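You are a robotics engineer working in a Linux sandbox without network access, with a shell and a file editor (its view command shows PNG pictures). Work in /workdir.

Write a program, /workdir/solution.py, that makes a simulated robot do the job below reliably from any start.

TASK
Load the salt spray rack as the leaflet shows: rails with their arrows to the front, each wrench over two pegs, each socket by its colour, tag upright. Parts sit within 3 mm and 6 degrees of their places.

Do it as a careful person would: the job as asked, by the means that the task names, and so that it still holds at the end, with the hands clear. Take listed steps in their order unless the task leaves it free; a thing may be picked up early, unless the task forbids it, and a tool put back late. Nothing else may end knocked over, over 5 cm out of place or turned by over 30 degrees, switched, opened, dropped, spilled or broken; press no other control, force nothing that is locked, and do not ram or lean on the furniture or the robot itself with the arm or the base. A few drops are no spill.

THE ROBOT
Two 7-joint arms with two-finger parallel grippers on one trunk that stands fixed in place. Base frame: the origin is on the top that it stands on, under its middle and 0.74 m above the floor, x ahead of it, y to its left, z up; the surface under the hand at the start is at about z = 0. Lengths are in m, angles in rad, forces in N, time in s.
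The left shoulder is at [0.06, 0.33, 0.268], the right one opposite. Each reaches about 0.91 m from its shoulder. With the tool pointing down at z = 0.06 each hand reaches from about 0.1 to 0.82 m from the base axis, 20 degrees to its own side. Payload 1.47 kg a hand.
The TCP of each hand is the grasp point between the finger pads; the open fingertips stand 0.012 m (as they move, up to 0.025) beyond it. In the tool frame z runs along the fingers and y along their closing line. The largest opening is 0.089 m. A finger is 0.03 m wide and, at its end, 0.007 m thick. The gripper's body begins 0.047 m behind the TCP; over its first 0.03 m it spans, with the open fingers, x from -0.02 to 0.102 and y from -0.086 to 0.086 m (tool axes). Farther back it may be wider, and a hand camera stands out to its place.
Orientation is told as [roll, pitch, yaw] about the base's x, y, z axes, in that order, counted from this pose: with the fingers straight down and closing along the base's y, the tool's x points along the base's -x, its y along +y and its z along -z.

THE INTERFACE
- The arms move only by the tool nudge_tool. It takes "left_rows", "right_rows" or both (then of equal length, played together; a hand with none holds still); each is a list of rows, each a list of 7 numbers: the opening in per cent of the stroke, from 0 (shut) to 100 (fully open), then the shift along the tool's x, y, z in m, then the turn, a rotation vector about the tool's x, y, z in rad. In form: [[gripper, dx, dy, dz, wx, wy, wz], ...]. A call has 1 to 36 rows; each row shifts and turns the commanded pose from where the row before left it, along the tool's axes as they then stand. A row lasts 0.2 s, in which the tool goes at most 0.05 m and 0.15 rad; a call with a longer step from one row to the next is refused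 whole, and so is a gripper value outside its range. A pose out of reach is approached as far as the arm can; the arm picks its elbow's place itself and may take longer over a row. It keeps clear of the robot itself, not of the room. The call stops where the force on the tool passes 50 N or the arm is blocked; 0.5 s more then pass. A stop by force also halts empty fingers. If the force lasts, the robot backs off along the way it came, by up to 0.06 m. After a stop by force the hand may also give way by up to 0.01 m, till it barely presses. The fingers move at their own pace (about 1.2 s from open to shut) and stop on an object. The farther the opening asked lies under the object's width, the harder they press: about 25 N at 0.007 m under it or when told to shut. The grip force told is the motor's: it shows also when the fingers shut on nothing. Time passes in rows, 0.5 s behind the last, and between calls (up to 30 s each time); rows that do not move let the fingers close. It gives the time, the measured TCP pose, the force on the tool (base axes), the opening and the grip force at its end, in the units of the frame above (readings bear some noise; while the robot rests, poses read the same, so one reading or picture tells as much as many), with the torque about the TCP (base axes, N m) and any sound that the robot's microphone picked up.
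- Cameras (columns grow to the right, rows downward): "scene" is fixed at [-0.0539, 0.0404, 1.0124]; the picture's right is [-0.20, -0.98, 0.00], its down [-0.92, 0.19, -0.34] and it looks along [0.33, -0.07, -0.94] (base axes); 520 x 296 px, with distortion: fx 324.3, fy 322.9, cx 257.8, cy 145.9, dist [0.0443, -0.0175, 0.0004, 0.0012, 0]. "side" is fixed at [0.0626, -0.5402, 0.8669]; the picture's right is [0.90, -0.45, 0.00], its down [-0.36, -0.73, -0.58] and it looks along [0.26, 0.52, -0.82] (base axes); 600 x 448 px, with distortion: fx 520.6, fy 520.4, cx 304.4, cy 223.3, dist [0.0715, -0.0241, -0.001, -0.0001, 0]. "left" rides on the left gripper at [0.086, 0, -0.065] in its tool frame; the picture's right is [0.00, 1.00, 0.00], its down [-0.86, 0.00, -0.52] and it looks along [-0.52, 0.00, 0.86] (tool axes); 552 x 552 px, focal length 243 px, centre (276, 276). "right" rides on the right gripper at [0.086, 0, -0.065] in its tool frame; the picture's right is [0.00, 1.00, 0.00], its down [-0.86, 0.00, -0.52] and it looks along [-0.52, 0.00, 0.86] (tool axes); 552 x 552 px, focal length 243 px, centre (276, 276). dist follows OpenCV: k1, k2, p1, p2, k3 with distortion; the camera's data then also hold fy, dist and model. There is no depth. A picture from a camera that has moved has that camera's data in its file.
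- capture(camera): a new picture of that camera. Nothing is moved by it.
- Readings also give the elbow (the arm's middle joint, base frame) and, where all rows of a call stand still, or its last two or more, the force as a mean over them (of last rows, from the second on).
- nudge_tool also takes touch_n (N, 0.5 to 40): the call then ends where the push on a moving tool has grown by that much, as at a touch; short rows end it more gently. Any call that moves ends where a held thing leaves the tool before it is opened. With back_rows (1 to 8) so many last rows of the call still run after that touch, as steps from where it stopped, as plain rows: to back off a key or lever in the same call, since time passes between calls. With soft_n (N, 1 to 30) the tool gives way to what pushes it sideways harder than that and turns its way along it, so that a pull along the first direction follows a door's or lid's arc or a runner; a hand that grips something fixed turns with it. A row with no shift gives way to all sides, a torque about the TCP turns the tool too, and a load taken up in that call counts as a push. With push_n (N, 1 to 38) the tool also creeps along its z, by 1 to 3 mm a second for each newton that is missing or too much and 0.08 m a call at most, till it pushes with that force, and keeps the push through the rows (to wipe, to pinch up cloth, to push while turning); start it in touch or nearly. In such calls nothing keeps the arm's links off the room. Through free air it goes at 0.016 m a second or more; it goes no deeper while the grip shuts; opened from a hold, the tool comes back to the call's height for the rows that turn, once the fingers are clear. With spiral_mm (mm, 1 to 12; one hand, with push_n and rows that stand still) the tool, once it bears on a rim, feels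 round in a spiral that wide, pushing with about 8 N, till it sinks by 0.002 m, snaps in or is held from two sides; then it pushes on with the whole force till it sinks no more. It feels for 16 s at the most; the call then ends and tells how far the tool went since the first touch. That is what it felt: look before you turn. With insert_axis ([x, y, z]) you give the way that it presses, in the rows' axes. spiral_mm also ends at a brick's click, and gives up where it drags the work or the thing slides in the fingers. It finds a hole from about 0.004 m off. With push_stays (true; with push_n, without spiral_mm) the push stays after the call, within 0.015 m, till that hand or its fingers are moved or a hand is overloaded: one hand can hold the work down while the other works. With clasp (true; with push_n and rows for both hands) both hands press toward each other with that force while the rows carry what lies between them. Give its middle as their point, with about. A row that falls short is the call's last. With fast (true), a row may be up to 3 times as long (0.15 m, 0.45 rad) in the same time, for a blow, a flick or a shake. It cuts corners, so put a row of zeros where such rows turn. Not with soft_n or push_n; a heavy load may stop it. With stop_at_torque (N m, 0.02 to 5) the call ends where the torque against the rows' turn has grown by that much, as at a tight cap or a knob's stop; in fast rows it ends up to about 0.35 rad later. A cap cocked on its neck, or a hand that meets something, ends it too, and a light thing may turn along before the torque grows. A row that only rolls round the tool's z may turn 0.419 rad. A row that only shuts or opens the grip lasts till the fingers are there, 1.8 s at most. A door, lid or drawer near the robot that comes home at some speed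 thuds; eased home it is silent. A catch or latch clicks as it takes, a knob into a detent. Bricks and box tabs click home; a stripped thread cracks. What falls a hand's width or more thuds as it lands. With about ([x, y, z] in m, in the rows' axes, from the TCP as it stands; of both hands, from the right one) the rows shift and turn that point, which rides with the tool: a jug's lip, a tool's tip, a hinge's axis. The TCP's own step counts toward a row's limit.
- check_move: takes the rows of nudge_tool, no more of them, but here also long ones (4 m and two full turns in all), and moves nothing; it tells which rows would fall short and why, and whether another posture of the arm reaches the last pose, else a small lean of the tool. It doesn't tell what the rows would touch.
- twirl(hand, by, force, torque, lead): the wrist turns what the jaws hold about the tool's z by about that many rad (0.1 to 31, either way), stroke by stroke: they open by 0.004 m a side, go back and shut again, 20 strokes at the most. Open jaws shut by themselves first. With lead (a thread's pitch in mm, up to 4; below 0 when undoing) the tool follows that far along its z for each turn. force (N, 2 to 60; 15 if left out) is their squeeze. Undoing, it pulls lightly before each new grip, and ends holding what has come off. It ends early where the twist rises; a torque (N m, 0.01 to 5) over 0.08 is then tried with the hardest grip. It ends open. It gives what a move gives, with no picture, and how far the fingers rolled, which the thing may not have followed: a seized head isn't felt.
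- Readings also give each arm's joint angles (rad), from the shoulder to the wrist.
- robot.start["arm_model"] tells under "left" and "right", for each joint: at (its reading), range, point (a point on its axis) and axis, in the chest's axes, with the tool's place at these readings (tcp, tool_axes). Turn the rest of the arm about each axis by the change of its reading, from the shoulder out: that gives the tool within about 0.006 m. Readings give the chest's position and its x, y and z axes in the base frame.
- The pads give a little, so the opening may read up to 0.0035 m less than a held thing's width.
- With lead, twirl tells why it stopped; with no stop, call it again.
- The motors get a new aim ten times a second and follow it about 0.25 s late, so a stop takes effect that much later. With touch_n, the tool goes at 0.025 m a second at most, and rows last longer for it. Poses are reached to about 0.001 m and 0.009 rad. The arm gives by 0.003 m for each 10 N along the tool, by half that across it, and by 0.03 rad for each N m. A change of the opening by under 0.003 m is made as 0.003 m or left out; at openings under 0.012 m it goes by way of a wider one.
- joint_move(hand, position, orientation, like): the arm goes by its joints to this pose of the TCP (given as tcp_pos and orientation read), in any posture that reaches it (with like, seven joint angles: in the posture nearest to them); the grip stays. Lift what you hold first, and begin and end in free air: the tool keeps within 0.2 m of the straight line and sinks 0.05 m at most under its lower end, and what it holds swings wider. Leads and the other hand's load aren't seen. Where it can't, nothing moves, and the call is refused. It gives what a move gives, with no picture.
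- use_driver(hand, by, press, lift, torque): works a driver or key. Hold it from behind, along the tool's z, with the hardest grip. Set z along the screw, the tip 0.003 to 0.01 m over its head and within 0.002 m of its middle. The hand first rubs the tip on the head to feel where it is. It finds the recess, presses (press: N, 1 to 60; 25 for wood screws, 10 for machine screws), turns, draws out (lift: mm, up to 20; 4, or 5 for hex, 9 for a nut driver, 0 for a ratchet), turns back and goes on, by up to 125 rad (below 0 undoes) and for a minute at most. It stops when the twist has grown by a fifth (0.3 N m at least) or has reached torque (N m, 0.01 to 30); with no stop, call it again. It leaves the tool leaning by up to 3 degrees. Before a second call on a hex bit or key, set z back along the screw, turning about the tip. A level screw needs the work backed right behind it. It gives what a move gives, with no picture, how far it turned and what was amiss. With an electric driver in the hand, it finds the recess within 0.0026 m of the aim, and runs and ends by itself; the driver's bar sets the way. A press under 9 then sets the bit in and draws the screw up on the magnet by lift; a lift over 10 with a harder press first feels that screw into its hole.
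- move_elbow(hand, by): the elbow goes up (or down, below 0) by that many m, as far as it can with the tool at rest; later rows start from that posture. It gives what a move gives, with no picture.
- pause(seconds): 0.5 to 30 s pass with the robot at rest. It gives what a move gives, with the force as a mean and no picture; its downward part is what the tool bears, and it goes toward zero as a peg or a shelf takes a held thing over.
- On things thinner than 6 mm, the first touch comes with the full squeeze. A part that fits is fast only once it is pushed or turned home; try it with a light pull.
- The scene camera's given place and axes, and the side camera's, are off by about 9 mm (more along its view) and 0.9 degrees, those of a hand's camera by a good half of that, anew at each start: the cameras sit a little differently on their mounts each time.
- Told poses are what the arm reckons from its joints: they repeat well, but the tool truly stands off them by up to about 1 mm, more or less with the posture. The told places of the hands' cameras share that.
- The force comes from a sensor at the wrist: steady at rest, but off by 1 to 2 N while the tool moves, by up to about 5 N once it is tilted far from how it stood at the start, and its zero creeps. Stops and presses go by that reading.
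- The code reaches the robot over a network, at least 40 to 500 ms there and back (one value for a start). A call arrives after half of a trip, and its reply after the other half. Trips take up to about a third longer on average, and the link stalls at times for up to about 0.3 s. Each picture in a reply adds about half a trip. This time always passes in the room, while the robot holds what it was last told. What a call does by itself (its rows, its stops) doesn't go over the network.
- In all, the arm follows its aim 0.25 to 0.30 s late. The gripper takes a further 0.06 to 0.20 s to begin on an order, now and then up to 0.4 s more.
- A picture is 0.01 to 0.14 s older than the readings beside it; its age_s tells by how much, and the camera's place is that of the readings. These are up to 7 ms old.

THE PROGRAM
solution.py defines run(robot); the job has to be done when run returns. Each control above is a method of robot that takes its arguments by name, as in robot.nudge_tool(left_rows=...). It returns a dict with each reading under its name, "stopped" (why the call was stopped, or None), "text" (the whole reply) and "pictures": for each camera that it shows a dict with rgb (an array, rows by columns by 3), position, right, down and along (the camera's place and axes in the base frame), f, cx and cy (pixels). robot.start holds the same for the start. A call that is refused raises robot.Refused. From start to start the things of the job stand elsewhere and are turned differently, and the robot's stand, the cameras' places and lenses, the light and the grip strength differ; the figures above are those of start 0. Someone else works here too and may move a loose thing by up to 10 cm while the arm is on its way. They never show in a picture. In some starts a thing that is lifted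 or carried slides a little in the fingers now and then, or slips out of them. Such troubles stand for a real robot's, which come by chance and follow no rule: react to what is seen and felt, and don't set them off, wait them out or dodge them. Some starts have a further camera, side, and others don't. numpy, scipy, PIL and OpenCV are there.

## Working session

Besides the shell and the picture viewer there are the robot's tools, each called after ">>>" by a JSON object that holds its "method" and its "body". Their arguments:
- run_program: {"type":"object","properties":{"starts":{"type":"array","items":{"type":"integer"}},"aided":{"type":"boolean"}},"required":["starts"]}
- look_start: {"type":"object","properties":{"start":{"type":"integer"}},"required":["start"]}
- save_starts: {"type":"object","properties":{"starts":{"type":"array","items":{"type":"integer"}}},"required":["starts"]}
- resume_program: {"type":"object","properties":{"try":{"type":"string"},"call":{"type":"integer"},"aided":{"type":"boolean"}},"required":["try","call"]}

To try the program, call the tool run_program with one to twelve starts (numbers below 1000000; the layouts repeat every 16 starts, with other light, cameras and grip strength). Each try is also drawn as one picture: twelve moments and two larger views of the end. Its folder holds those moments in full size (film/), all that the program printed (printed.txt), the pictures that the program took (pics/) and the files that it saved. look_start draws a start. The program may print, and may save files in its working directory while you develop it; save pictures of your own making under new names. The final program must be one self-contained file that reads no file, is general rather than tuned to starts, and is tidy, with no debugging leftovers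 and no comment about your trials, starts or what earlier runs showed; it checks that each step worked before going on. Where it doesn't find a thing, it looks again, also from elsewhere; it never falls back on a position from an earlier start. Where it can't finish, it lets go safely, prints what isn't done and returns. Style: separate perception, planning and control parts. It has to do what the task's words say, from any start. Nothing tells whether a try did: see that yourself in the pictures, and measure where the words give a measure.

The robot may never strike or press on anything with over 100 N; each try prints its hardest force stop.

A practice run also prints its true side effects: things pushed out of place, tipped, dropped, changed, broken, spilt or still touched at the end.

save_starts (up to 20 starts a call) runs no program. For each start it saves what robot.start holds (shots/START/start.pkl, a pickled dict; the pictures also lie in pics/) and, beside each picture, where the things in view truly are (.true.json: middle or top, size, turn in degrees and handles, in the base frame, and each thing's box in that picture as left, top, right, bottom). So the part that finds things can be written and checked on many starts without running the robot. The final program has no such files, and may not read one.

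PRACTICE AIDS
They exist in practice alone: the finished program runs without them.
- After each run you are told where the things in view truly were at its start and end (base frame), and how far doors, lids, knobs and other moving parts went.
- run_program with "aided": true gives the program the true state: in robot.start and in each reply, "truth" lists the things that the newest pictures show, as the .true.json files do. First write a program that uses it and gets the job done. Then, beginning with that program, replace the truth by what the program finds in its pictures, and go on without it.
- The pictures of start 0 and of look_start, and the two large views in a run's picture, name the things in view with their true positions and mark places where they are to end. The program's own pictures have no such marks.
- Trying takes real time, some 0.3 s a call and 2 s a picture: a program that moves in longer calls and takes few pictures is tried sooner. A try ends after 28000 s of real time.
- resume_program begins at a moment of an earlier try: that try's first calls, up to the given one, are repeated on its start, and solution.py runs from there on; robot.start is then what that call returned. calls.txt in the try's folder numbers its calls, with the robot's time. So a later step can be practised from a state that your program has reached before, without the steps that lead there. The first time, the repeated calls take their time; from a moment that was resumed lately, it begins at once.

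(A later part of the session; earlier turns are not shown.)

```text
truly, at the start (base frame, m): rack base middle [0.325, -0.05, 0.017], turned -90.0 degrees; peg rail middle [0.4, 0.135, 0.018], turned -90.0 degrees; peg rail middle [0.431, 0.185, 0.018], turned -92.0 degrees; silver ring wrench middle [0.346, -0.334, 0.017], turned -23.0 degrees; silver test socket middle [0.173, 0.165, 0.019], turned -84.0 degrees; black ring wrench middle [0.377, -0.26, 0.017], turned -23.0 degrees; black test socket middle [0.284, 0.144, 0.019], turned -113.0 degrees; gold ring wrench middle [0.33, -0.371, 0.017], turned -23.0 degrees; gold test socket middle [0.227, 0.171, 0.019], turned -84.0 degrees; blue ring wrench middle [0.362, -0.297, 0.017], turned -23.0 degrees; blue test socket middle [0.27, 0.205, 0.019], turned -86.0 degrees; collector tube middle [0.051, 0.192, 0.038], turned 39.0 degrees; fog funnel middle [0.188, 0.296, 0.023], turned 120.0 degrees; batch tag middle [0.46, 0.297, 0.029], turned -112.0 degrees; wrench rest middle [0.354, -0.315, 0.007], turned -113.0 degrees; immersion heater middle [0.403, -0.5, 0.08], turned -90.0 degrees
truly, at the end (base frame, m): rack base middle [0.325, -0.05, 0.017], turned -90.0 degrees; peg rail middle [0.4, 0.135, 0.018], turned -90.0 degrees; peg rail middle [0.431, 0.185, 0.018], turned -92.0 degrees; silver ring wrench middle [0.346, -0.334, 0.017], turned -23.0 degrees; silver test socket middle [0.173, 0.165, 0.019], turned -84.0 degrees; black ring wrench middle [0.377, -0.26, 0.017], turned -23.0 degrees; black test socket middle [0.284, 0.144, 0.019], turned -113.0 degrees; gold ring wrench middle [0.33, -0.371, 0.017], turned -23.0 degrees; gold test socket middle [0.227, 0.171, 0.019], turned -84.0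 degrees; blue ring wrench middle [0.362, -0.297, 0.017], turned -23.0 degrees; blue test socket middle [0.27, 0.205, 0.019], turned -86.0 degrees; collector tube middle [0.051, 0.192, 0.038], turned 39.0 degrees; fog funnel middle [0.188, 0.296, 0.023], turned 120.0 degrees; batch tag middle [0.46, 0.297, 0.029], turned -112.0 degrees; leaflet middle [0.59, -0.061, 0.133], turned -88.0 degrees; wrench rest middle [0.354, -0.315, 0.007], turned -113.0 degrees
elbow [0.1291, 0.2379, 0.543] rt 2.1
left 10 err [0.1 0.  0. ] [3. 2. 1.] q [ 0.56 -0.28 -0.11  2.09 -0.03  1.32 -1.89] elbow [0.0369, 0.351, 0.5642] rt 2.4
left 9 err [-0.3  0.1  0.8] [ 2. -0. -2.] q [ 0.33 -0.56 -0.23  2.3  -0.12  1.39 -1.41] elbow [-0.0439, 0.378, 0.5428] rt 2.2
left 15 err [0.2 0.6 0.9] [-2. -0.  2.] q [-0.14 -0.73 -0.09  2.42 -0.06  1.45 -0.2 ] elbow [-0.0962, 0.3119, 0.5211] rt 3.6
left 11 err [-0.2 -0.  -0.2] [ 5. -2. -0.] q [ 0.08 -0.62  0.58  2.26  0.32  1.44  0.52] elbow [-0.0761, 0.3121, 0.532] rt 2.6
left 7 err [ 0.   0.5 -0.5] [ 3. -2.  2.] q [ 0.43 -0.95  0.53  2.41  0.43  1.61  0.25] elbow [-0.1439, 0.3949, 0.4749] rt 2.1
left 13 err [-0.3 -0.1  0.8] [-4. -5.  1.] q [-0.6  -0.41  1.45  1.97  0.44  1.25  1.48] elbow [-0.0029, 0.2239, 0.5388] rt 3.2
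left 5 err [ 0.3 -0.2  0. ] [ 3. -2.  2.] q [-0.81 -0.47  1.74  2.13  0.56  1.01  1.41] elbow [0.0011, 0.192, 0.5249] rt 1.4
left 16 err [-0.5  0.1  0.8] [ 2.  2. -4.] q [-0.19 -0.22  1.11  2.25  0.23  1.   -0.18] elbow [0.028, 0.2762, 0.559] rt 2.8
left 18 err [ 0.2 -0.7  0.5] [-3.  0. -0.] q [-0.19  0.27  1.13  2.12 -0.3   0.93 -1.76] elbow [0.1661, 0.302, 0.5451] rt 3.5
left 7 err [0.6 0.8 0.7] [-0. -4. -0.] q [-0.35 -0.03  1.23  1.84  0.03  1.31 -2.01] elbow [0.0852, 0.2861, 0.5609] rt 1.8
left 18 err [-0.6  0.3 -0.9] [-2.  5. -3.] q [-0.8  -0.59  0.09  2.28  0.05  1.46 -2.3 ] elbow [-0.02, 0.2409, 0.5411] rt 2.8
elbow [-0.8  -0.59  0.09  2.28  0.05  1.45 -2.3 ] [-0.0202, 0.2399, 0.54] None [-0.2 -0.1 -0.4]
right 7 err [0.1 0.5 0.1] [-2. -4. -0.] q [-0.4  -0.56  0.24  2.3   0.13  1.38 -1.96] elbow [-0.039, -0.2749, 0.5429] rt 1.6
right 16 err [ 0.5 -0.1 -0.1] [ 0.  4. -2.] q [-0.74 -0.96  0.57  2.4   0.46  1.61 -0.37] elbow [-0.08, -0.1639, 0.4721] rt 3.3
right 13 err [-0.2  0.3  0.9] [-3. -2. -0.] q [-0.81 -1.22  1.08  2.13  1.    1.76  1.16] elbow [-0.0899, -0.1052, 0.3931] rt 2.2
right 5 err [-0.1 -0.   0. ] [-3. -2. -0.] q [-0.71 -1.11  1.32  2.32  1.07  1.43  1.2 ] elbow [-0.102, -0.124, 0.4102] rt 1.2
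right 18 err [-0.  -0.4 -0.3] [-2.  2.  3.] q [-0.38 -0.78  1.04  2.47  0.7   1.23 -0.59] elbow [-0.0971, -0.2181, 0.4952] rt 3.7
right 16 err [-0.3  0.4  0.7] [3. 3. 2.] q [-0.3  -0.27  1.    2.43  0.29  0.89 -2.06] elbow [0.0249, -0.2729, 0.5578] rt 2.9
right 7 err [-0.5 -0.7  0.4] [-2. -2. -0.] q [-0.24 -0.46  0.8   2.12  0.33  1.36 -2.13] elbow [-0.024, -0.2712, 0.547] rt 1.5
elbow [ 0.39 -0.31  0.29  2.13  0.09  1.3  -1.91] [0.0159, -0.332, 0.562] None [-0.  -0.6 -0.1]

start 25: the program ran to its end; ended at 83 s after 39 calls; force stops 0; side effects: none; picture: runs/011_start25/film.png
truly, at the start (base frame, m): rack base middle [0.265, -0.042, 0.017], turned -93.0 degrees; peg rail middle [0.384, 0.147, 0.018], turned -88.0 degrees; peg rail middle [0.399, 0.2, 0.018], turned -86.0 degrees; silver ring wrench middle [0.262, -0.318, 0.017], turned -3.0 degrees; silver test socket middle [0.099, 0.062, 0.019], turned -99.0 degrees; black ring wrench middle [0.267, -0.238, 0.017], turned -3.0 degrees; black test socket middle [0.282, 0.147, 0.019], turned -106.0 degrees; gold ring wrench middle [0.26, -0.358, 0.017], turned -3.0 degrees; gold test socket middle [0.188, 0.163, 0.019], turned -61.0 degrees; blue ring wrench middle [0.265, -0.278, 0.017], turned -3.0 degrees; blue test socket middle [0.29, 0.198, 0.019], turned 179.0 degrees; collector tube middle [0.322, 0.374, 0.038], turned 95.0 degrees; fog funnel middle [0.195, 0.292, 0.023], turned 133.0 degrees; batch tag middle [0.378, 0.302, 0.029], turned -82.0 degrees; leaflet middle [0.542, -0.112, 0.133], turned -92.0 degrees; tag holder middle [0.378, 0.302, 0.009], turned -82.0 degrees
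truly, at the end (base frame, m): rack base middle [0.265, -0.042, 0.017], turned -93.0 degrees; peg rail middle [0.384, 0.147, 0.018], turned -88.0 degrees; peg rail middle [0.399, 0.2, 0.018], turned -86.0 degrees; silver ring wrench middle [0.262, -0.318, 0.017], turned -3.0 degrees; silver test socket middle [0.099, 0.062, 0.019], turned -99.0 degrees; black ring wrench middle [0.267, -0.238, 0.017], turned -3.0 degrees; black test socket middle [0.282, 0.147, 0.019], turned -106.0 degrees; gold ring wrench middle [0.26, -0.358, 0.017], turned -3.0 degrees; gold test socket middle [0.188, 0.163, 0.019], turned -61.0 degrees; blue ring wrench middle [0.265, -0.278, 0.017], turned -3.0 degrees; blue test socket middle [0.29, 0.198, 0.019], turned 179.0 degrees; collector tube middle [0.322, 0.374, 0.038], turned 95.0 degrees; fog funnel middle [0.195, 0.292, 0.023], turned 133.0 degrees; batch tag middle [0.378, 0.302, 0.029], turned -82.0 degrees; leaflet middle [0.542, -0.112, 0.133], turned -92.0 degrees; wrench rest middle [0.264, -0.298, 0.007], turned -93.0 degrees
.239, 0.5432] rt 2.9
left 10 err [-0.4  0.4  0.5] [-2. -0.  5.] q [ 0.57 -0.28 -0.11  2.09 -0.03  1.33 -1.89] elbow [0.0378, 0.3509, 0.564] rt 3.4
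left 9 err [-0.8  0.4  0.2] [ 4. -2. -5.] q [ 0.33 -0.57 -0.23  2.31 -0.13  1.39 -1.41] elbow [-0.0441, 0.378, 0.5428] rt 2.5
left 15 err [-0.4 -0.2  0.4] [-5. -4.  2.] q [-0.14 -0.73 -0.09  2.42 -0.05  1.46 -0.2 ] elbow [-0.0959, 0.3121, 0.5211] rt 3.5
left 11 err [ 0.6 -0.  -0.4] [-0.  2.  0.] q [ 0.08 -0.62  0.58  2.26  0.33  1.43  0.52] elbow [-0.0769, 0.312, 0.5321] rt 2.6
left 7 err [ 0.7 -0.3 -0.3] [ 5. -0. -2.] q [ 0.43 -0.95  0.54  2.41  0.42  1.6   0.26] elbow [-0.1439, 0.3942, 0.4751] rt 2.4
left 12 err [ 0.3  0.1 -0.2] [ 0. -5.  1.] q [-0.32 -0.58  1.23  2.1   0.57  1.31  1.36] elbow [-0.062, 0.238, 0.5228] rt 3.7
left 5 err [ 0.3  0.3 -0.3] [ 4. -2.  3.] q [-0.46 -0.56  1.5   2.26  0.67  1.04  1.32] elbow [-0.0549, 0.2151, 0.5169] rt 2.1
left 16 err [-0.7  0.   1. ] [ 7.  5. -3.] q [ 0.07 -0.39  0.94  2.38  0.36  1.03 -0.29] elbow [-0.0259, 0.294, 0.5511] rt 4.2
left 18 err [ 0.3 -0.5  0. ] [-5.  3. -0.] q [ 0.21  0.    0.78  2.28 -0.    0.87 -1.99] elbow [0.09, 0.2859, 0.561] rt 4.6
left 7 err [-0.   0.8  0.7] [ 2. -3. -2.] q [ 0.15 -0.21  0.76  1.99  0.14  1.3  -2.11] elbow [0.032, 0.2978, 0.5631] rt 2.6
left 18 err [-0.2  1.   1.2] [-2.  2. -1.] q [-0.46 -0.59 -0.15  2.27 -0.09  1.46 -2.15] elbow [-0.052, 0.2831, 0.5401] rt 4.1
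elbow [-0.46 -0.6  -0.15  2.27 -0.09  1.46 -2.15] [-0.052, 0.2831, 0.5401] None [-0.1  0.2  0.5]
right 7 err [-0.2  0.3 -0.1] [-3.  2.  4.] q [-0.4  -0.56  0.24  2.3   0.13  1.39 -1.97] elbow [-0.039, -0.2741, 0.543] rt 2.4
right 16 err [-0.3 -0.3  0. ] [-4.  0. -2.] q [-0.75 -0.97  0.58  2.4   0.46  1.62 -0.37] elbow [-0.0789, -0.1611, 0.47] rt 3.6
right 12 err [ 0.1 -0.2  0.4] [-2. -2. -2.] q [-0.35 -0.93  1.03  2.27  0.76  1.5   1.33] elbow [-0.1291, -0.213, 0.4659] rt 3.6
right 5 err [-0.3  0.5  0.1] [-3. -2. -4.] q [-0.38 -0.93  1.26  2.45  0.93  1.27  1.28] elbow [-0.1309, -0.2009, 0.4559] rt 1.5
right 18 err [-0.7 -0.4  0.3] [-2.  5.  3.] q [ 0.06 -0.71  0.8   2.58  0.54  1.15 -0.46] elbow [-0.106, -0.3021, 0.5131] rt 4.5
right 16 err [-0.   0.  -0.6] [5. 0. 1.] q [ 0.25 -0.3   0.6   2.54  0.22  0.87 -2.01] elbow [0.008, -0.3129, 0.5611] rt 3.8
right 7 err [-0.2 -1.  -0.4] [-4. -0.  2.] q [ 0.25 -0.47  0.49  2.23  0.22  1.34 -2.05] elbow [-0.0351, -0.328, 0.5499] rt 2.5
elbow [ 0.5  -0.43  0.29  2.23  0.12  1.32 -1.96] [-0.0133, -0.353, 0.556] None [-0.  -0.4 -0.3]

start 27: the program ran to its end; ended at 77 s after 39 calls; force stops 0; side effects: none; picture: runs/011_start27/film.png
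truly, at the start (base frame, m): rack base middle [0.415, 0.003, 0.017], turned -88.0 degrees; peg rail middle [0.445, 0.2, 0.018], turned -92.0 degrees; peg rail middle [0.475, 0.261, 0.018], turned -89.0 degrees; silver ring wrench middle [0.447, -0.275, 0.017], turned 18.0 degrees; silver test socket middle [0.201, 0.232, 0.019], turned -92.0 degrees; black ring wrench middle [0.423, -0.199, 0.017], turned 18.0 degrees; black test socket middle [0.335, 0.195, 0.019], turned -88.0 degrees; gold ring wrench middle [0.459, -0.313, 0.017], turned 18.0 degrees; gold test socket middle [0.284, 0.252, 0.019], turned 78.0 degrees; blue ring wrench middle [0.435, -0.237, 0.017], turned 18.0 degrees; blue test socket middle [0.338, 0.242, 0.019], turned -78.0 degrees; collector tube middle [0.514, 0.331, 0.038], turned 94.0 degrees; fog funnel middle [0.142, 0.06, 0.023], turned -158.0 degrees; batch tag middle [0.436, 0.348, 0.029], turned -103.0 degrees; wrench rest middle [0.441, -0.256, 0.007], turned -72.0 degrees; immersion heater middle [0.453, -0.45, 0.08], turned -90.0 degrees
truly, at the end (base frame, m): rack base middle [0.415, 0.003, 0.017], turned -88.0 degrees; peg rail middle [0.445, 0.2, 0.018], turned -92.0 degrees; peg rail middle [0.475, 0.261, 0.018], turned -89.0 degrees; silver ring wrench middle [0.447, -0.275, 0.017], turned 18.0 degrees; silver test socket middle [0.201, 0.232, 0.019], turned -92.0 degrees; black ring wrench middle [0.423, -0.199, 0.017], turned 18.0 degrees; black test socket middle [0.335, 0.195, 0.019], turned -88.0 degrees; gold ring wrench middle [0.459, -0.313, 0.017], turned 18.0 degrees; gold test socket middle [0.284, 0.252, 0.019], turned 78.0 degrees; blue ring wrench middle [0.435, -0.237, 0.017], turned 18.0 degrees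; blue test socket middle [0.338, 0.242, 0.019], turned -78.0 degrees; collector tube middle [0.514, 0.331, 0.038], turned 94.0 degrees; fog funnel middle [0.142, 0.06, 0.023], turned -158.0 degrees; batch tag middle [0.436, 0.348, 0.029], turned -103.0 degrees; leaflet middle [0.67, -0.021, 0.133], turned -89.0 degrees; wrench rest middle [0.441, -0.256, 0.007], turned -72.0 degrees
1.87] elbow [0.1289, 0.238, 0.5419] rt 2.1
left 10 err [0.  0.2 0.2] [ 0. -3.  0.] q [ 0.61 -0.28 -0.15  2.09 -0.04  1.33 -1.87] elbow [0.039, 0.3541, 0.5642] rt 2.6
left 9 err [ 0.2 -0.5 -0.3] [3. 0. 2.] q [ 0.33 -0.56 -0.23  2.31 -0.12  1.38 -1.41] elbow [-0.044, 0.3782, 0.5429] rt 2.3
left 15 err [0. 0. 0.] [-4.  2. -2.] q [-0.15 -0.73 -0.08  2.42 -0.05  1.45 -0.2 ] elbow [-0.096, 0.311, 0.521] rt 3.4
left 11 err [ 0.1  0.7 -0.4] [ 0. -5.  0.] q [ 0.08 -0.62  0.57  2.26  0.33  1.44  0.52] elbow [-0.077, 0.3121, 0.5322] rt 2.7
left 7 err [ 0.4  0.6 -0.5] [ 1. -0. -2.] q [ 0.43 -0.95  0.53  2.42  0.43  1.6   0.25] elbow [-0.1449, 0.394, 0.474] rt 2.1
left 16 err [-0.4 -0.7  0.2] [-4.  2.  2.] q [-0.85 -0.22  1.6   1.95  0.24  1.19  1.66] elbow [0.0559, 0.246, 0.5538] rt 3.3
left 5 err [-0.2  0.2 -0.1] [ 2. -4.  0.] q [-1.12 -0.37  1.88  2.11  0.44  0.96  1.52] elbow [0.052, 0.1989, 0.5352] rt 1.6
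left 16 err [ 0.  -0.2  0.8] [-0. -2. -3.] q [-1.11  0.16  1.9   2.21 -0.18  1.    0.16] elbow [0.1179, 0.3348, 0.5602] rt 3.5
left 18 err [-1.  -0.4  1. ] [ 1. -2.  4.] q [-0.7   0.5   1.58  2.22 -0.61  1.01 -1.44] elbow [0.2021, 0.381, 0.5251] rt 4.3
left 7 err [-0.4 -0.2  0.1] [-2. -2. -3.] q [-0.88  0.49  1.92  1.93 -0.47  1.41 -1.5 ] elbow [0.177, 0.3941, 0.5339] rt 2.1
left 16 err [ 0.2  0.2 -0.4] [2. 0. 2.] q [-2.16  1.31  2.39  2.18 -0.82  2.02 -1.26] elbow [-0.062, 0.5779, 0.3801] rt 3.0
elbow [-3.04  0.71  2.61  2.26 -0.34  1.53 -1.87] [-0.0942, 0.3731, 0.5189] None [ 0.8 -0.1 -0.2]
right 7 err [-0.5  0.4 -0.1] [-4. -0.  2.] q [-0.4  -0.56  0.24  2.31  0.13  1.39 -1.97] elbow [-0.04, -0.2742, 0.5431] rt 1.7
right 16 err [-0.3  0.5  0. ] [-0. -2. -2.] q [-0.74 -0.96  0.57  2.4   0.46  1.62 -0.37] elbow [-0.079, -0.1631, 0.4709] rt 2.7
right 14 err [-0.5  0.3 -0.5] [-1.  0. -1.] q [-1.09 -1.15  1.25  1.84  1.08  1.74  1.27] elbow [-0.0169, -0.0761, 0.402] rt 3.3
right 5 err [ 0.3 -0.9  0.5] [-1. -2. -1.] q [-1.02 -1.07  1.5   2.01  1.09  1.43  1.29] elbow [-0.028, -0.0839, 0.4109] rt 1.5
right 18 err [0.5 0.1 0.3] [ 4.  2. -0.] q [-0.86 -0.67  1.42  2.15  0.72  1.21 -0.53] elbow [-0.015, -0.1629, 0.503] rt 3.6
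right 16 err [ 0.1 -0.7 -0.5] [ 2. -0. -3.] q [-0.94 -0.23  1.67  2.24  0.29  0.9  -1.95] elbow [0.0601, -0.2421, 0.5519] rt 3.6
right 7 err [-0.4  0.6  0.2] [ 2. -0. -1.] q [-0.55 -0.33  1.16  1.94  0.31  1.34 -1.98] elbow [0.022, -0.25, 0.5519] rt 1.7
elbow [-0.45 -0.27  1.1   1.95  0.24  1.33 -1.93] [0.0309, -0.2639, 0.557] None [-0.2  0.2  0.1]

start 28: the program ran to its end; ended at 66 s after 39 calls; force stops 0; side effects: none; picture: runs/011_start28/film.png
truly, at the start (base frame, m): rack base middle [0.328, 0.0, 0.017], turned -89.0 degrees; peg rail middle [0.415, 0.201, 0.018], turned -91.0 degrees; peg rail middle [0.4, 0.24, 0.018], turned -90.0 degrees; silver ring wrench middle [0.298, -0.285, 0.017], turned -6.0 degrees; silver test socket middle [0.176, 0.199, 0.019], turned 168.0 degrees; black ring wrench middle [0.306, -0.205, 0.017], turned -6.0 degrees; black test socket middle [0.288, 0.188, 0.019], turned -16.0 degrees; gold ring wrench middle [0.295, -0.324, 0.017], turned -6.0 degrees; gold test socket middle [0.237, 0.208, 0.019], turned -101.0 degrees; blue ring wrench middle [0.302, -0.245, 0.017], turned -6.0 degrees; blue test socket middle [0.287, 0.242, 0.019], turned -89.0 degrees; collector tube middle [0.162, 0.267, 0.038], turned -178.0 degrees; fog funnel middle [0.565, 0.291, 0.023], turned -4.0 degrees; batch tag middle [0.4, 0.334, 0.029], turned -92.0 degrees; tag holder middle [0.4, 0.334, 0.009], turned -92.0 degrees; funnel holder middle [0.31, 0.315, 0.012], turned -90.0 degrees
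truly, at the end (base frame, m): rack base middle [0.328, 0.0, 0.017], turned -89.0 degrees; peg rail middle [0.415, 0.201, 0.018], turned -91.0 degrees; peg rail middle [0.4, 0.24, 0.018], turned -90.0 degrees; silver ring wrench middle [0.298, -0.285, 0.017], turned -6.0 degrees; silver test socket middle [0.176, 0.199, 0.019], turned 168.0 degrees; black ring wrench middle [0.306, -0.205, 0.017], turned -6.0 degrees; black test socket middle [0.288, 0.188, 0.019], turned -16.0 degrees; gold ring wrench middle [0.295, -0.324, 0.017], turned -6.0 degrees; gold test socket middle [0.237, 0.208, 0.019], turned -101.0 degrees; blue ring wrench middle [0.302, -0.245, 0.017], turned -6.0 degrees; blue test socket middle [0.287, 0.242, 0.019], turned -89.0 degrees; collector tube middle [0.162, 0.267, 0.038], turned -178.0 degrees; fog funnel middle [0.565, 0.291, 0.023], turned -4.0 degrees; batch tag middle [0.4, 0.334, 0.029], turned -92.0 degrees; leaflet middle [0.607, -0.025, 0.133], turned -87.0 degrees; funnel holder middle [0.31, 0.315, 0.012], turned -90.0 degrees
1.38 -1.88] elbow [0.1282, 0.2391, 0.5432] rt 2.1
left 10 err [ 0.2 -0.   0.4] [ 2.  4. -6.] q [ 0.62 -0.28 -0.16  2.09 -0.04  1.33 -1.87] elbow [0.04, 0.3539, 0.5639] rt 2.5
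left 9 err [0.1 0.2 0.3] [2. 0. 2.] q [ 0.34 -0.56 -0.23  2.31 -0.13  1.39 -1.41] elbow [-0.0429, 0.379, 0.5431] rt 1.9
left 15 err [-0.2  0.1  1.1] [4. 0. 4.] q [-0.14 -0.73 -0.08  2.42 -0.06  1.45 -0.2 ] elbow [-0.0961, 0.3129, 0.5211] rt 2.4
left 11 err [ 0.1 -0.4 -0.2] [4. 0. 0.] q [ 0.08 -0.62  0.58  2.26  0.32  1.43  0.52] elbow [-0.0758, 0.313, 0.5319] rt 2.7
left 7 err [ 0.3 -0.2 -0.3] [-3.  0. -0.] q [ 0.44 -0.95  0.53  2.42  0.43  1.6   0.26] elbow [-0.144, 0.395, 0.4749] rt 1.8
left 14 err [ 0.1 -0.7  0.2] [2. 2. 1.] q [-0.44 -0.49  1.22  2.1   0.48  1.26  1.44] elbow [-0.0289, 0.2341, 0.535] rt 3.0
left 5 err [ 0.   0.4 -0.2] [2. 2. 1.] q [-0.6  -0.42  1.5   2.28  0.52  0.96  1.43] elbow [-0.006, 0.2209, 0.5371] rt 1.4
left 16 err [-0.   0.7  0.2] [ 0.  5. -2.] q [-0.04 -0.36  0.87  2.38  0.32  1.01 -0.26] elbow [-0.0092, 0.2871, 0.5541] rt 3.3
left 18 err [-0.7 -0.5  0.2] [-3.  0. -4.] q [ 0.1   0.    0.72  2.28 -0.    0.87 -1.99] elbow [0.096, 0.292, 0.5611] rt 3.3
left 7 err [0.7 0.4 0.2] [ 3.  5. -4.] q [ 0.05 -0.18  0.7   1.98  0.13  1.3  -2.1 ] elbow [0.0439, 0.2971, 0.5628] rt 1.5
left 16 err [ 1.1 -0.1 -1.1] [-2. -0.  2.] q [-0.5  -0.59 -0.12  2.28 -0.07  1.45 -2.16] elbow [-0.048, 0.2777, 0.5399] rt 3.2
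elbow [-0.5  -0.59 -0.12  2.28 -0.07  1.45 -2.17] [-0.0489, 0.278, 0.54] None [ 0.5 -0.2 -0.5]
right 7 err [-0.5  0.4 -0.6] [ 4.  3. -0.] q [-0.4  -0.56  0.24  2.3   0.13  1.39 -1.97] elbow [-0.038, -0.275, 0.5439] rt 1.6
right 16 err [ 0.4 -0.5 -0.4] [-5.  5. -2.] q [-0.75 -0.97  0.58  2.4   0.46  1.62 -0.37] elbow [-0.08, -0.1611, 0.4701] rt 3.6
right 13 err [0.2 0.5 0.5] [ 0. -4.  2.] q [-0.84 -1.18  1.16  2.01  1.04  1.74  1.2 ] elbow [-0.0799, -0.1031, 0.3999] rt 2.5
right 5 err [ 0.3 -0.4  0.4] [2. 0. 2.] q [-0.76 -1.08  1.4   2.19  1.08  1.41  1.23] elbow [-0.089, -0.1181, 0.4139] rt 1.8
right 18 err [-0.3  0.3  0.1] [ 2. -2. -2.] q [-0.48 -0.71  1.19  2.34  0.7   1.21 -0.57] elbow [-0.0739, -0.2059, 0.503] rt 4.1
right 16 err [0.  0.6 0.4] [ 2.  2. -3.] q [-0.59 -0.1   1.38  2.3   0.13  0.87 -1.93] elbow [0.0731, -0.2769, 0.5609] rt 3.2
right 7 err [-0.4 -0.3  0. ] [ 0.  2. -3.] q [-0.38 -0.35  1.03  1.99  0.3   1.34 -2.08] elbow [0.0081, -0.2609, 0.5532] rt 2.0
elbow [-0.29 -0.3   0.97  2.    0.26  1.33 -2.04] [0.0158, -0.272, 0.557] None [-0.3 -0.3 -0.2]

start 30: the program ran to its end; ended at 69 s after 39 calls; force stops 0; side effects: none; picture: runs/011_start30/film.png
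truly, at the start (base frame, m): rack base middle [0.301, -0.006, 0.017], turned -92.0 degrees; peg rail middle [0.438, 0.199, 0.018], turned -90.0 degrees; peg rail middle [0.4, 0.24, 0.018], turned -90.0 degrees; silver ring wrench middle [0.283, -0.288, 0.017], turned -6.0 degrees; silver test socket middle [0.12, 0.158, 0.019], turned -163.0 degrees; black ring wrench middle [0.292, -0.209, 0.017], turned -6.0 degrees; black test socket middle [0.274, 0.171, 0.019], turned -134.0 degrees; gold ring wrench middle [0.279, -0.328, 0.017], turned -6.0 degrees; gold test socket middle [0.224, 0.18, 0.019], turned -102.0 degrees; blue ring wrench middle [0.288, -0.249, 0.017], turned -6.0 degrees; blue test socket middle [0.229, 0.249, 0.019], turned -60.0 degrees; collector tube middle [0.581, 0.258, 0.038], turned 48.0 degrees; fog funnel middle [0.281, 0.433, 0.023], turned 88.0 degrees; batch tag middle [0.39, 0.325, 0.029], turned -92.0 degrees; leaflet middle [0.543, -0.058, 0.133], turned -91.0 degrees; tag holder middle [0.39, 0.325, 0.009], turned -92.0 degrees
truly, at the end (base frame, m): rack base middle [0.301, -0.006, 0.017], turned -92.0 degrees; peg rail middle [0.438, 0.199, 0.018], turned -90.0 degrees; peg rail middle [0.4, 0.24, 0.018], turned -90.0 degrees; silver ring wrench middle [0.283, -0.288, 0.017], turned -6.0 degrees; silver test socket middle [0.12, 0.158, 0.019], turned -163.0 degrees; black ring wrench middle [0.292, -0.209, 0.017], turned -6.0 degrees; black test socket middle [0.274, 0.171, 0.019], turned -134.0 degrees; gold ring wrench middle [0.279, -0.328, 0.017], turned -6.0 degrees; gold test socket middle [0.224, 0.18, 0.019], turned -102.0 degrees; blue ring wrench middle [0.288, -0.249, 0.017], turned -6.0 degrees; blue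 test socket middle [0.229, 0.249, 0.019], turned -60.0 degrees; collector tube middle [0.581, 0.258, 0.038], turned 48.0 degrees; fog funnel middle [0.281, 0.433, 0.023], turned 88.0 degrees; batch tag middle [0.39, 0.325, 0.029], turned -92.0 degrees; leaflet middle [0.543, -0.058, 0.133], turned -91.0 degrees; funnel holder middle [0.31, 0.315, 0.012], turned -90.0 degrees
[0.1281, 0.2381, 0.5431] rt 1.9
left 10 err [ 0.4  0.4 -0.2] [-2.  2.  3.] q [ 0.57 -0.27 -0.12  2.09 -0.03  1.33 -1.89] elbow [0.039, 0.3511, 0.564] rt 2.4
left 9 err [-0.7 -0.7 -0.3] [-3.  0. -0.] q [ 0.34 -0.56 -0.23  2.3  -0.13  1.39 -1.41] elbow [-0.0419, 0.379, 0.543] rt 2.4
left 15 err [ 0.1  0.  -0.6] [ 2.  5. -2.] q [-0.14 -0.74 -0.09  2.43 -0.06  1.45 -0.19] elbow [-0.097, 0.3119, 0.5198] rt 2.7
left 11 err [-0.2 -0.2  0.1] [-5.  4.  4.] q [ 0.09 -0.63  0.57  2.26  0.33  1.43  0.52] elbow [-0.0782, 0.314, 0.5312] rt 2.5
left 7 err [ 0.  -0.2  0.4] [ 2. -2. -3.] q [ 0.43 -0.95  0.53  2.41  0.43  1.61  0.26] elbow [-0.144, 0.394, 0.4759] rt 2.1
left 13 err [ 0.5 -0.1 -0.2] [-4. -4. -1.] q [-0.35 -0.57  1.16  2.14  0.55  1.29  1.38] elbow [-0.0549, 0.236, 0.5259] rt 3.2
left 5 err [-0.5  0.4  0.2] [ 4.  2. -1.] q [-0.48 -0.51  1.43  2.31  0.6   1.    1.37] elbow [-0.0361, 0.2211, 0.5281] rt 1.4
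left 16 err [ 0.2 -0.  -0.9] [-2.  2. -1.] q [ 0.02 -0.41  0.87  2.42  0.36  1.03 -0.3 ] elbow [-0.025, 0.2919, 0.551] rt 2.8
left 18 err [ 0.1 -0.  -0.8] [-1.  5. -1.] q [ 0.19 -0.04  0.68  2.32  0.04  0.86 -2.03] elbow [0.081, 0.2919, 0.563] rt 3.3
left 7 err [-0.6 -0.1 -0.3] [-2. -4. -1.] q [ 0.15 -0.23  0.65  2.02  0.14  1.3  -2.11] elbow [0.0299, 0.302, 0.5631] rt 1.9
left 17 err [ 0.2 -0.3 -1.5] [0. 0. 2.] q [-0.44 -0.6  -0.17  2.28 -0.1   1.45 -2.14] elbow [-0.055, 0.286, 0.539] rt 3.0
elbow [-0.44 -0.6  -0.17  2.28 -0.1   1.45 -2.14] [-0.055, 0.286, 0.539] None [ 0.1 -0.4 -0.8]
right 7 err [ 0.2 -0.1 -0.5] [-2.  2. -0.] q [-0.4  -0.56  0.23  2.3   0.13  1.39 -1.97] elbow [-0.0391, -0.2762, 0.544] rt 1.4
right 16 err [-0.1 -0.1  0.3] [-3.  2. -4.] q [-0.74 -0.96  0.57  2.4   0.46  1.62 -0.37] elbow [-0.0812, -0.1639, 0.471] rt 3.5
right 12 err [0.1 0.7 0.1] [-3. -5.  4.] q [-0.2  -0.43  1.06  2.16  0.4   1.23  1.67] elbow [-0.0269, -0.265, 0.5451] rt 2.7
right 5 err [ 0.7 -0.1  0.1] [-3.  2.  4.] q [-0.35 -0.27  1.32  2.34  0.34  0.9   1.74] elbow [0.0159, -0.2601, 0.554] rt 1.0
right 18 err [-0.3 -0.7 -0.1] [-0.  5.  3.] q [ 0.22 -0.38  0.67  2.46  0.28  1.   -0.23] elbow [-0.017, -0.3139, 0.555] rt 2.7
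right 16 err [-0.4  0.2 -0.8] [ 2. -0. -1.] q [ 0.37 -0.09  0.47  2.38  0.06  0.85 -1.87] elbow [0.0689, -0.301, 0.5641] rt 2.4
right 7 err [-0.4  0.1 -0.3] [ 2. -0. -1.] q [ 0.32 -0.26  0.47  2.07  0.12  1.3  -1.93] elbow [0.0241, -0.3172, 0.5631] rt 2.0
elbow [ 0.32 -0.26  0.47  2.07  0.12  1.3  -1.93] [0.0241, -0.3172, 0.5631] None [-0.1  0.  -0.2]
```

```bash
ls /workdir/runs
```

```text
002_start1
003_start3
004_start3
006_start3
007_start3
008_start3
009_start0
010_start0
010_start10
010_start13
011_start17
011_start18
011_start19
011_start20
011_start21
011_start22
011_start23
011_start24
011_start25
011_start27
011_start28
011_start30
```

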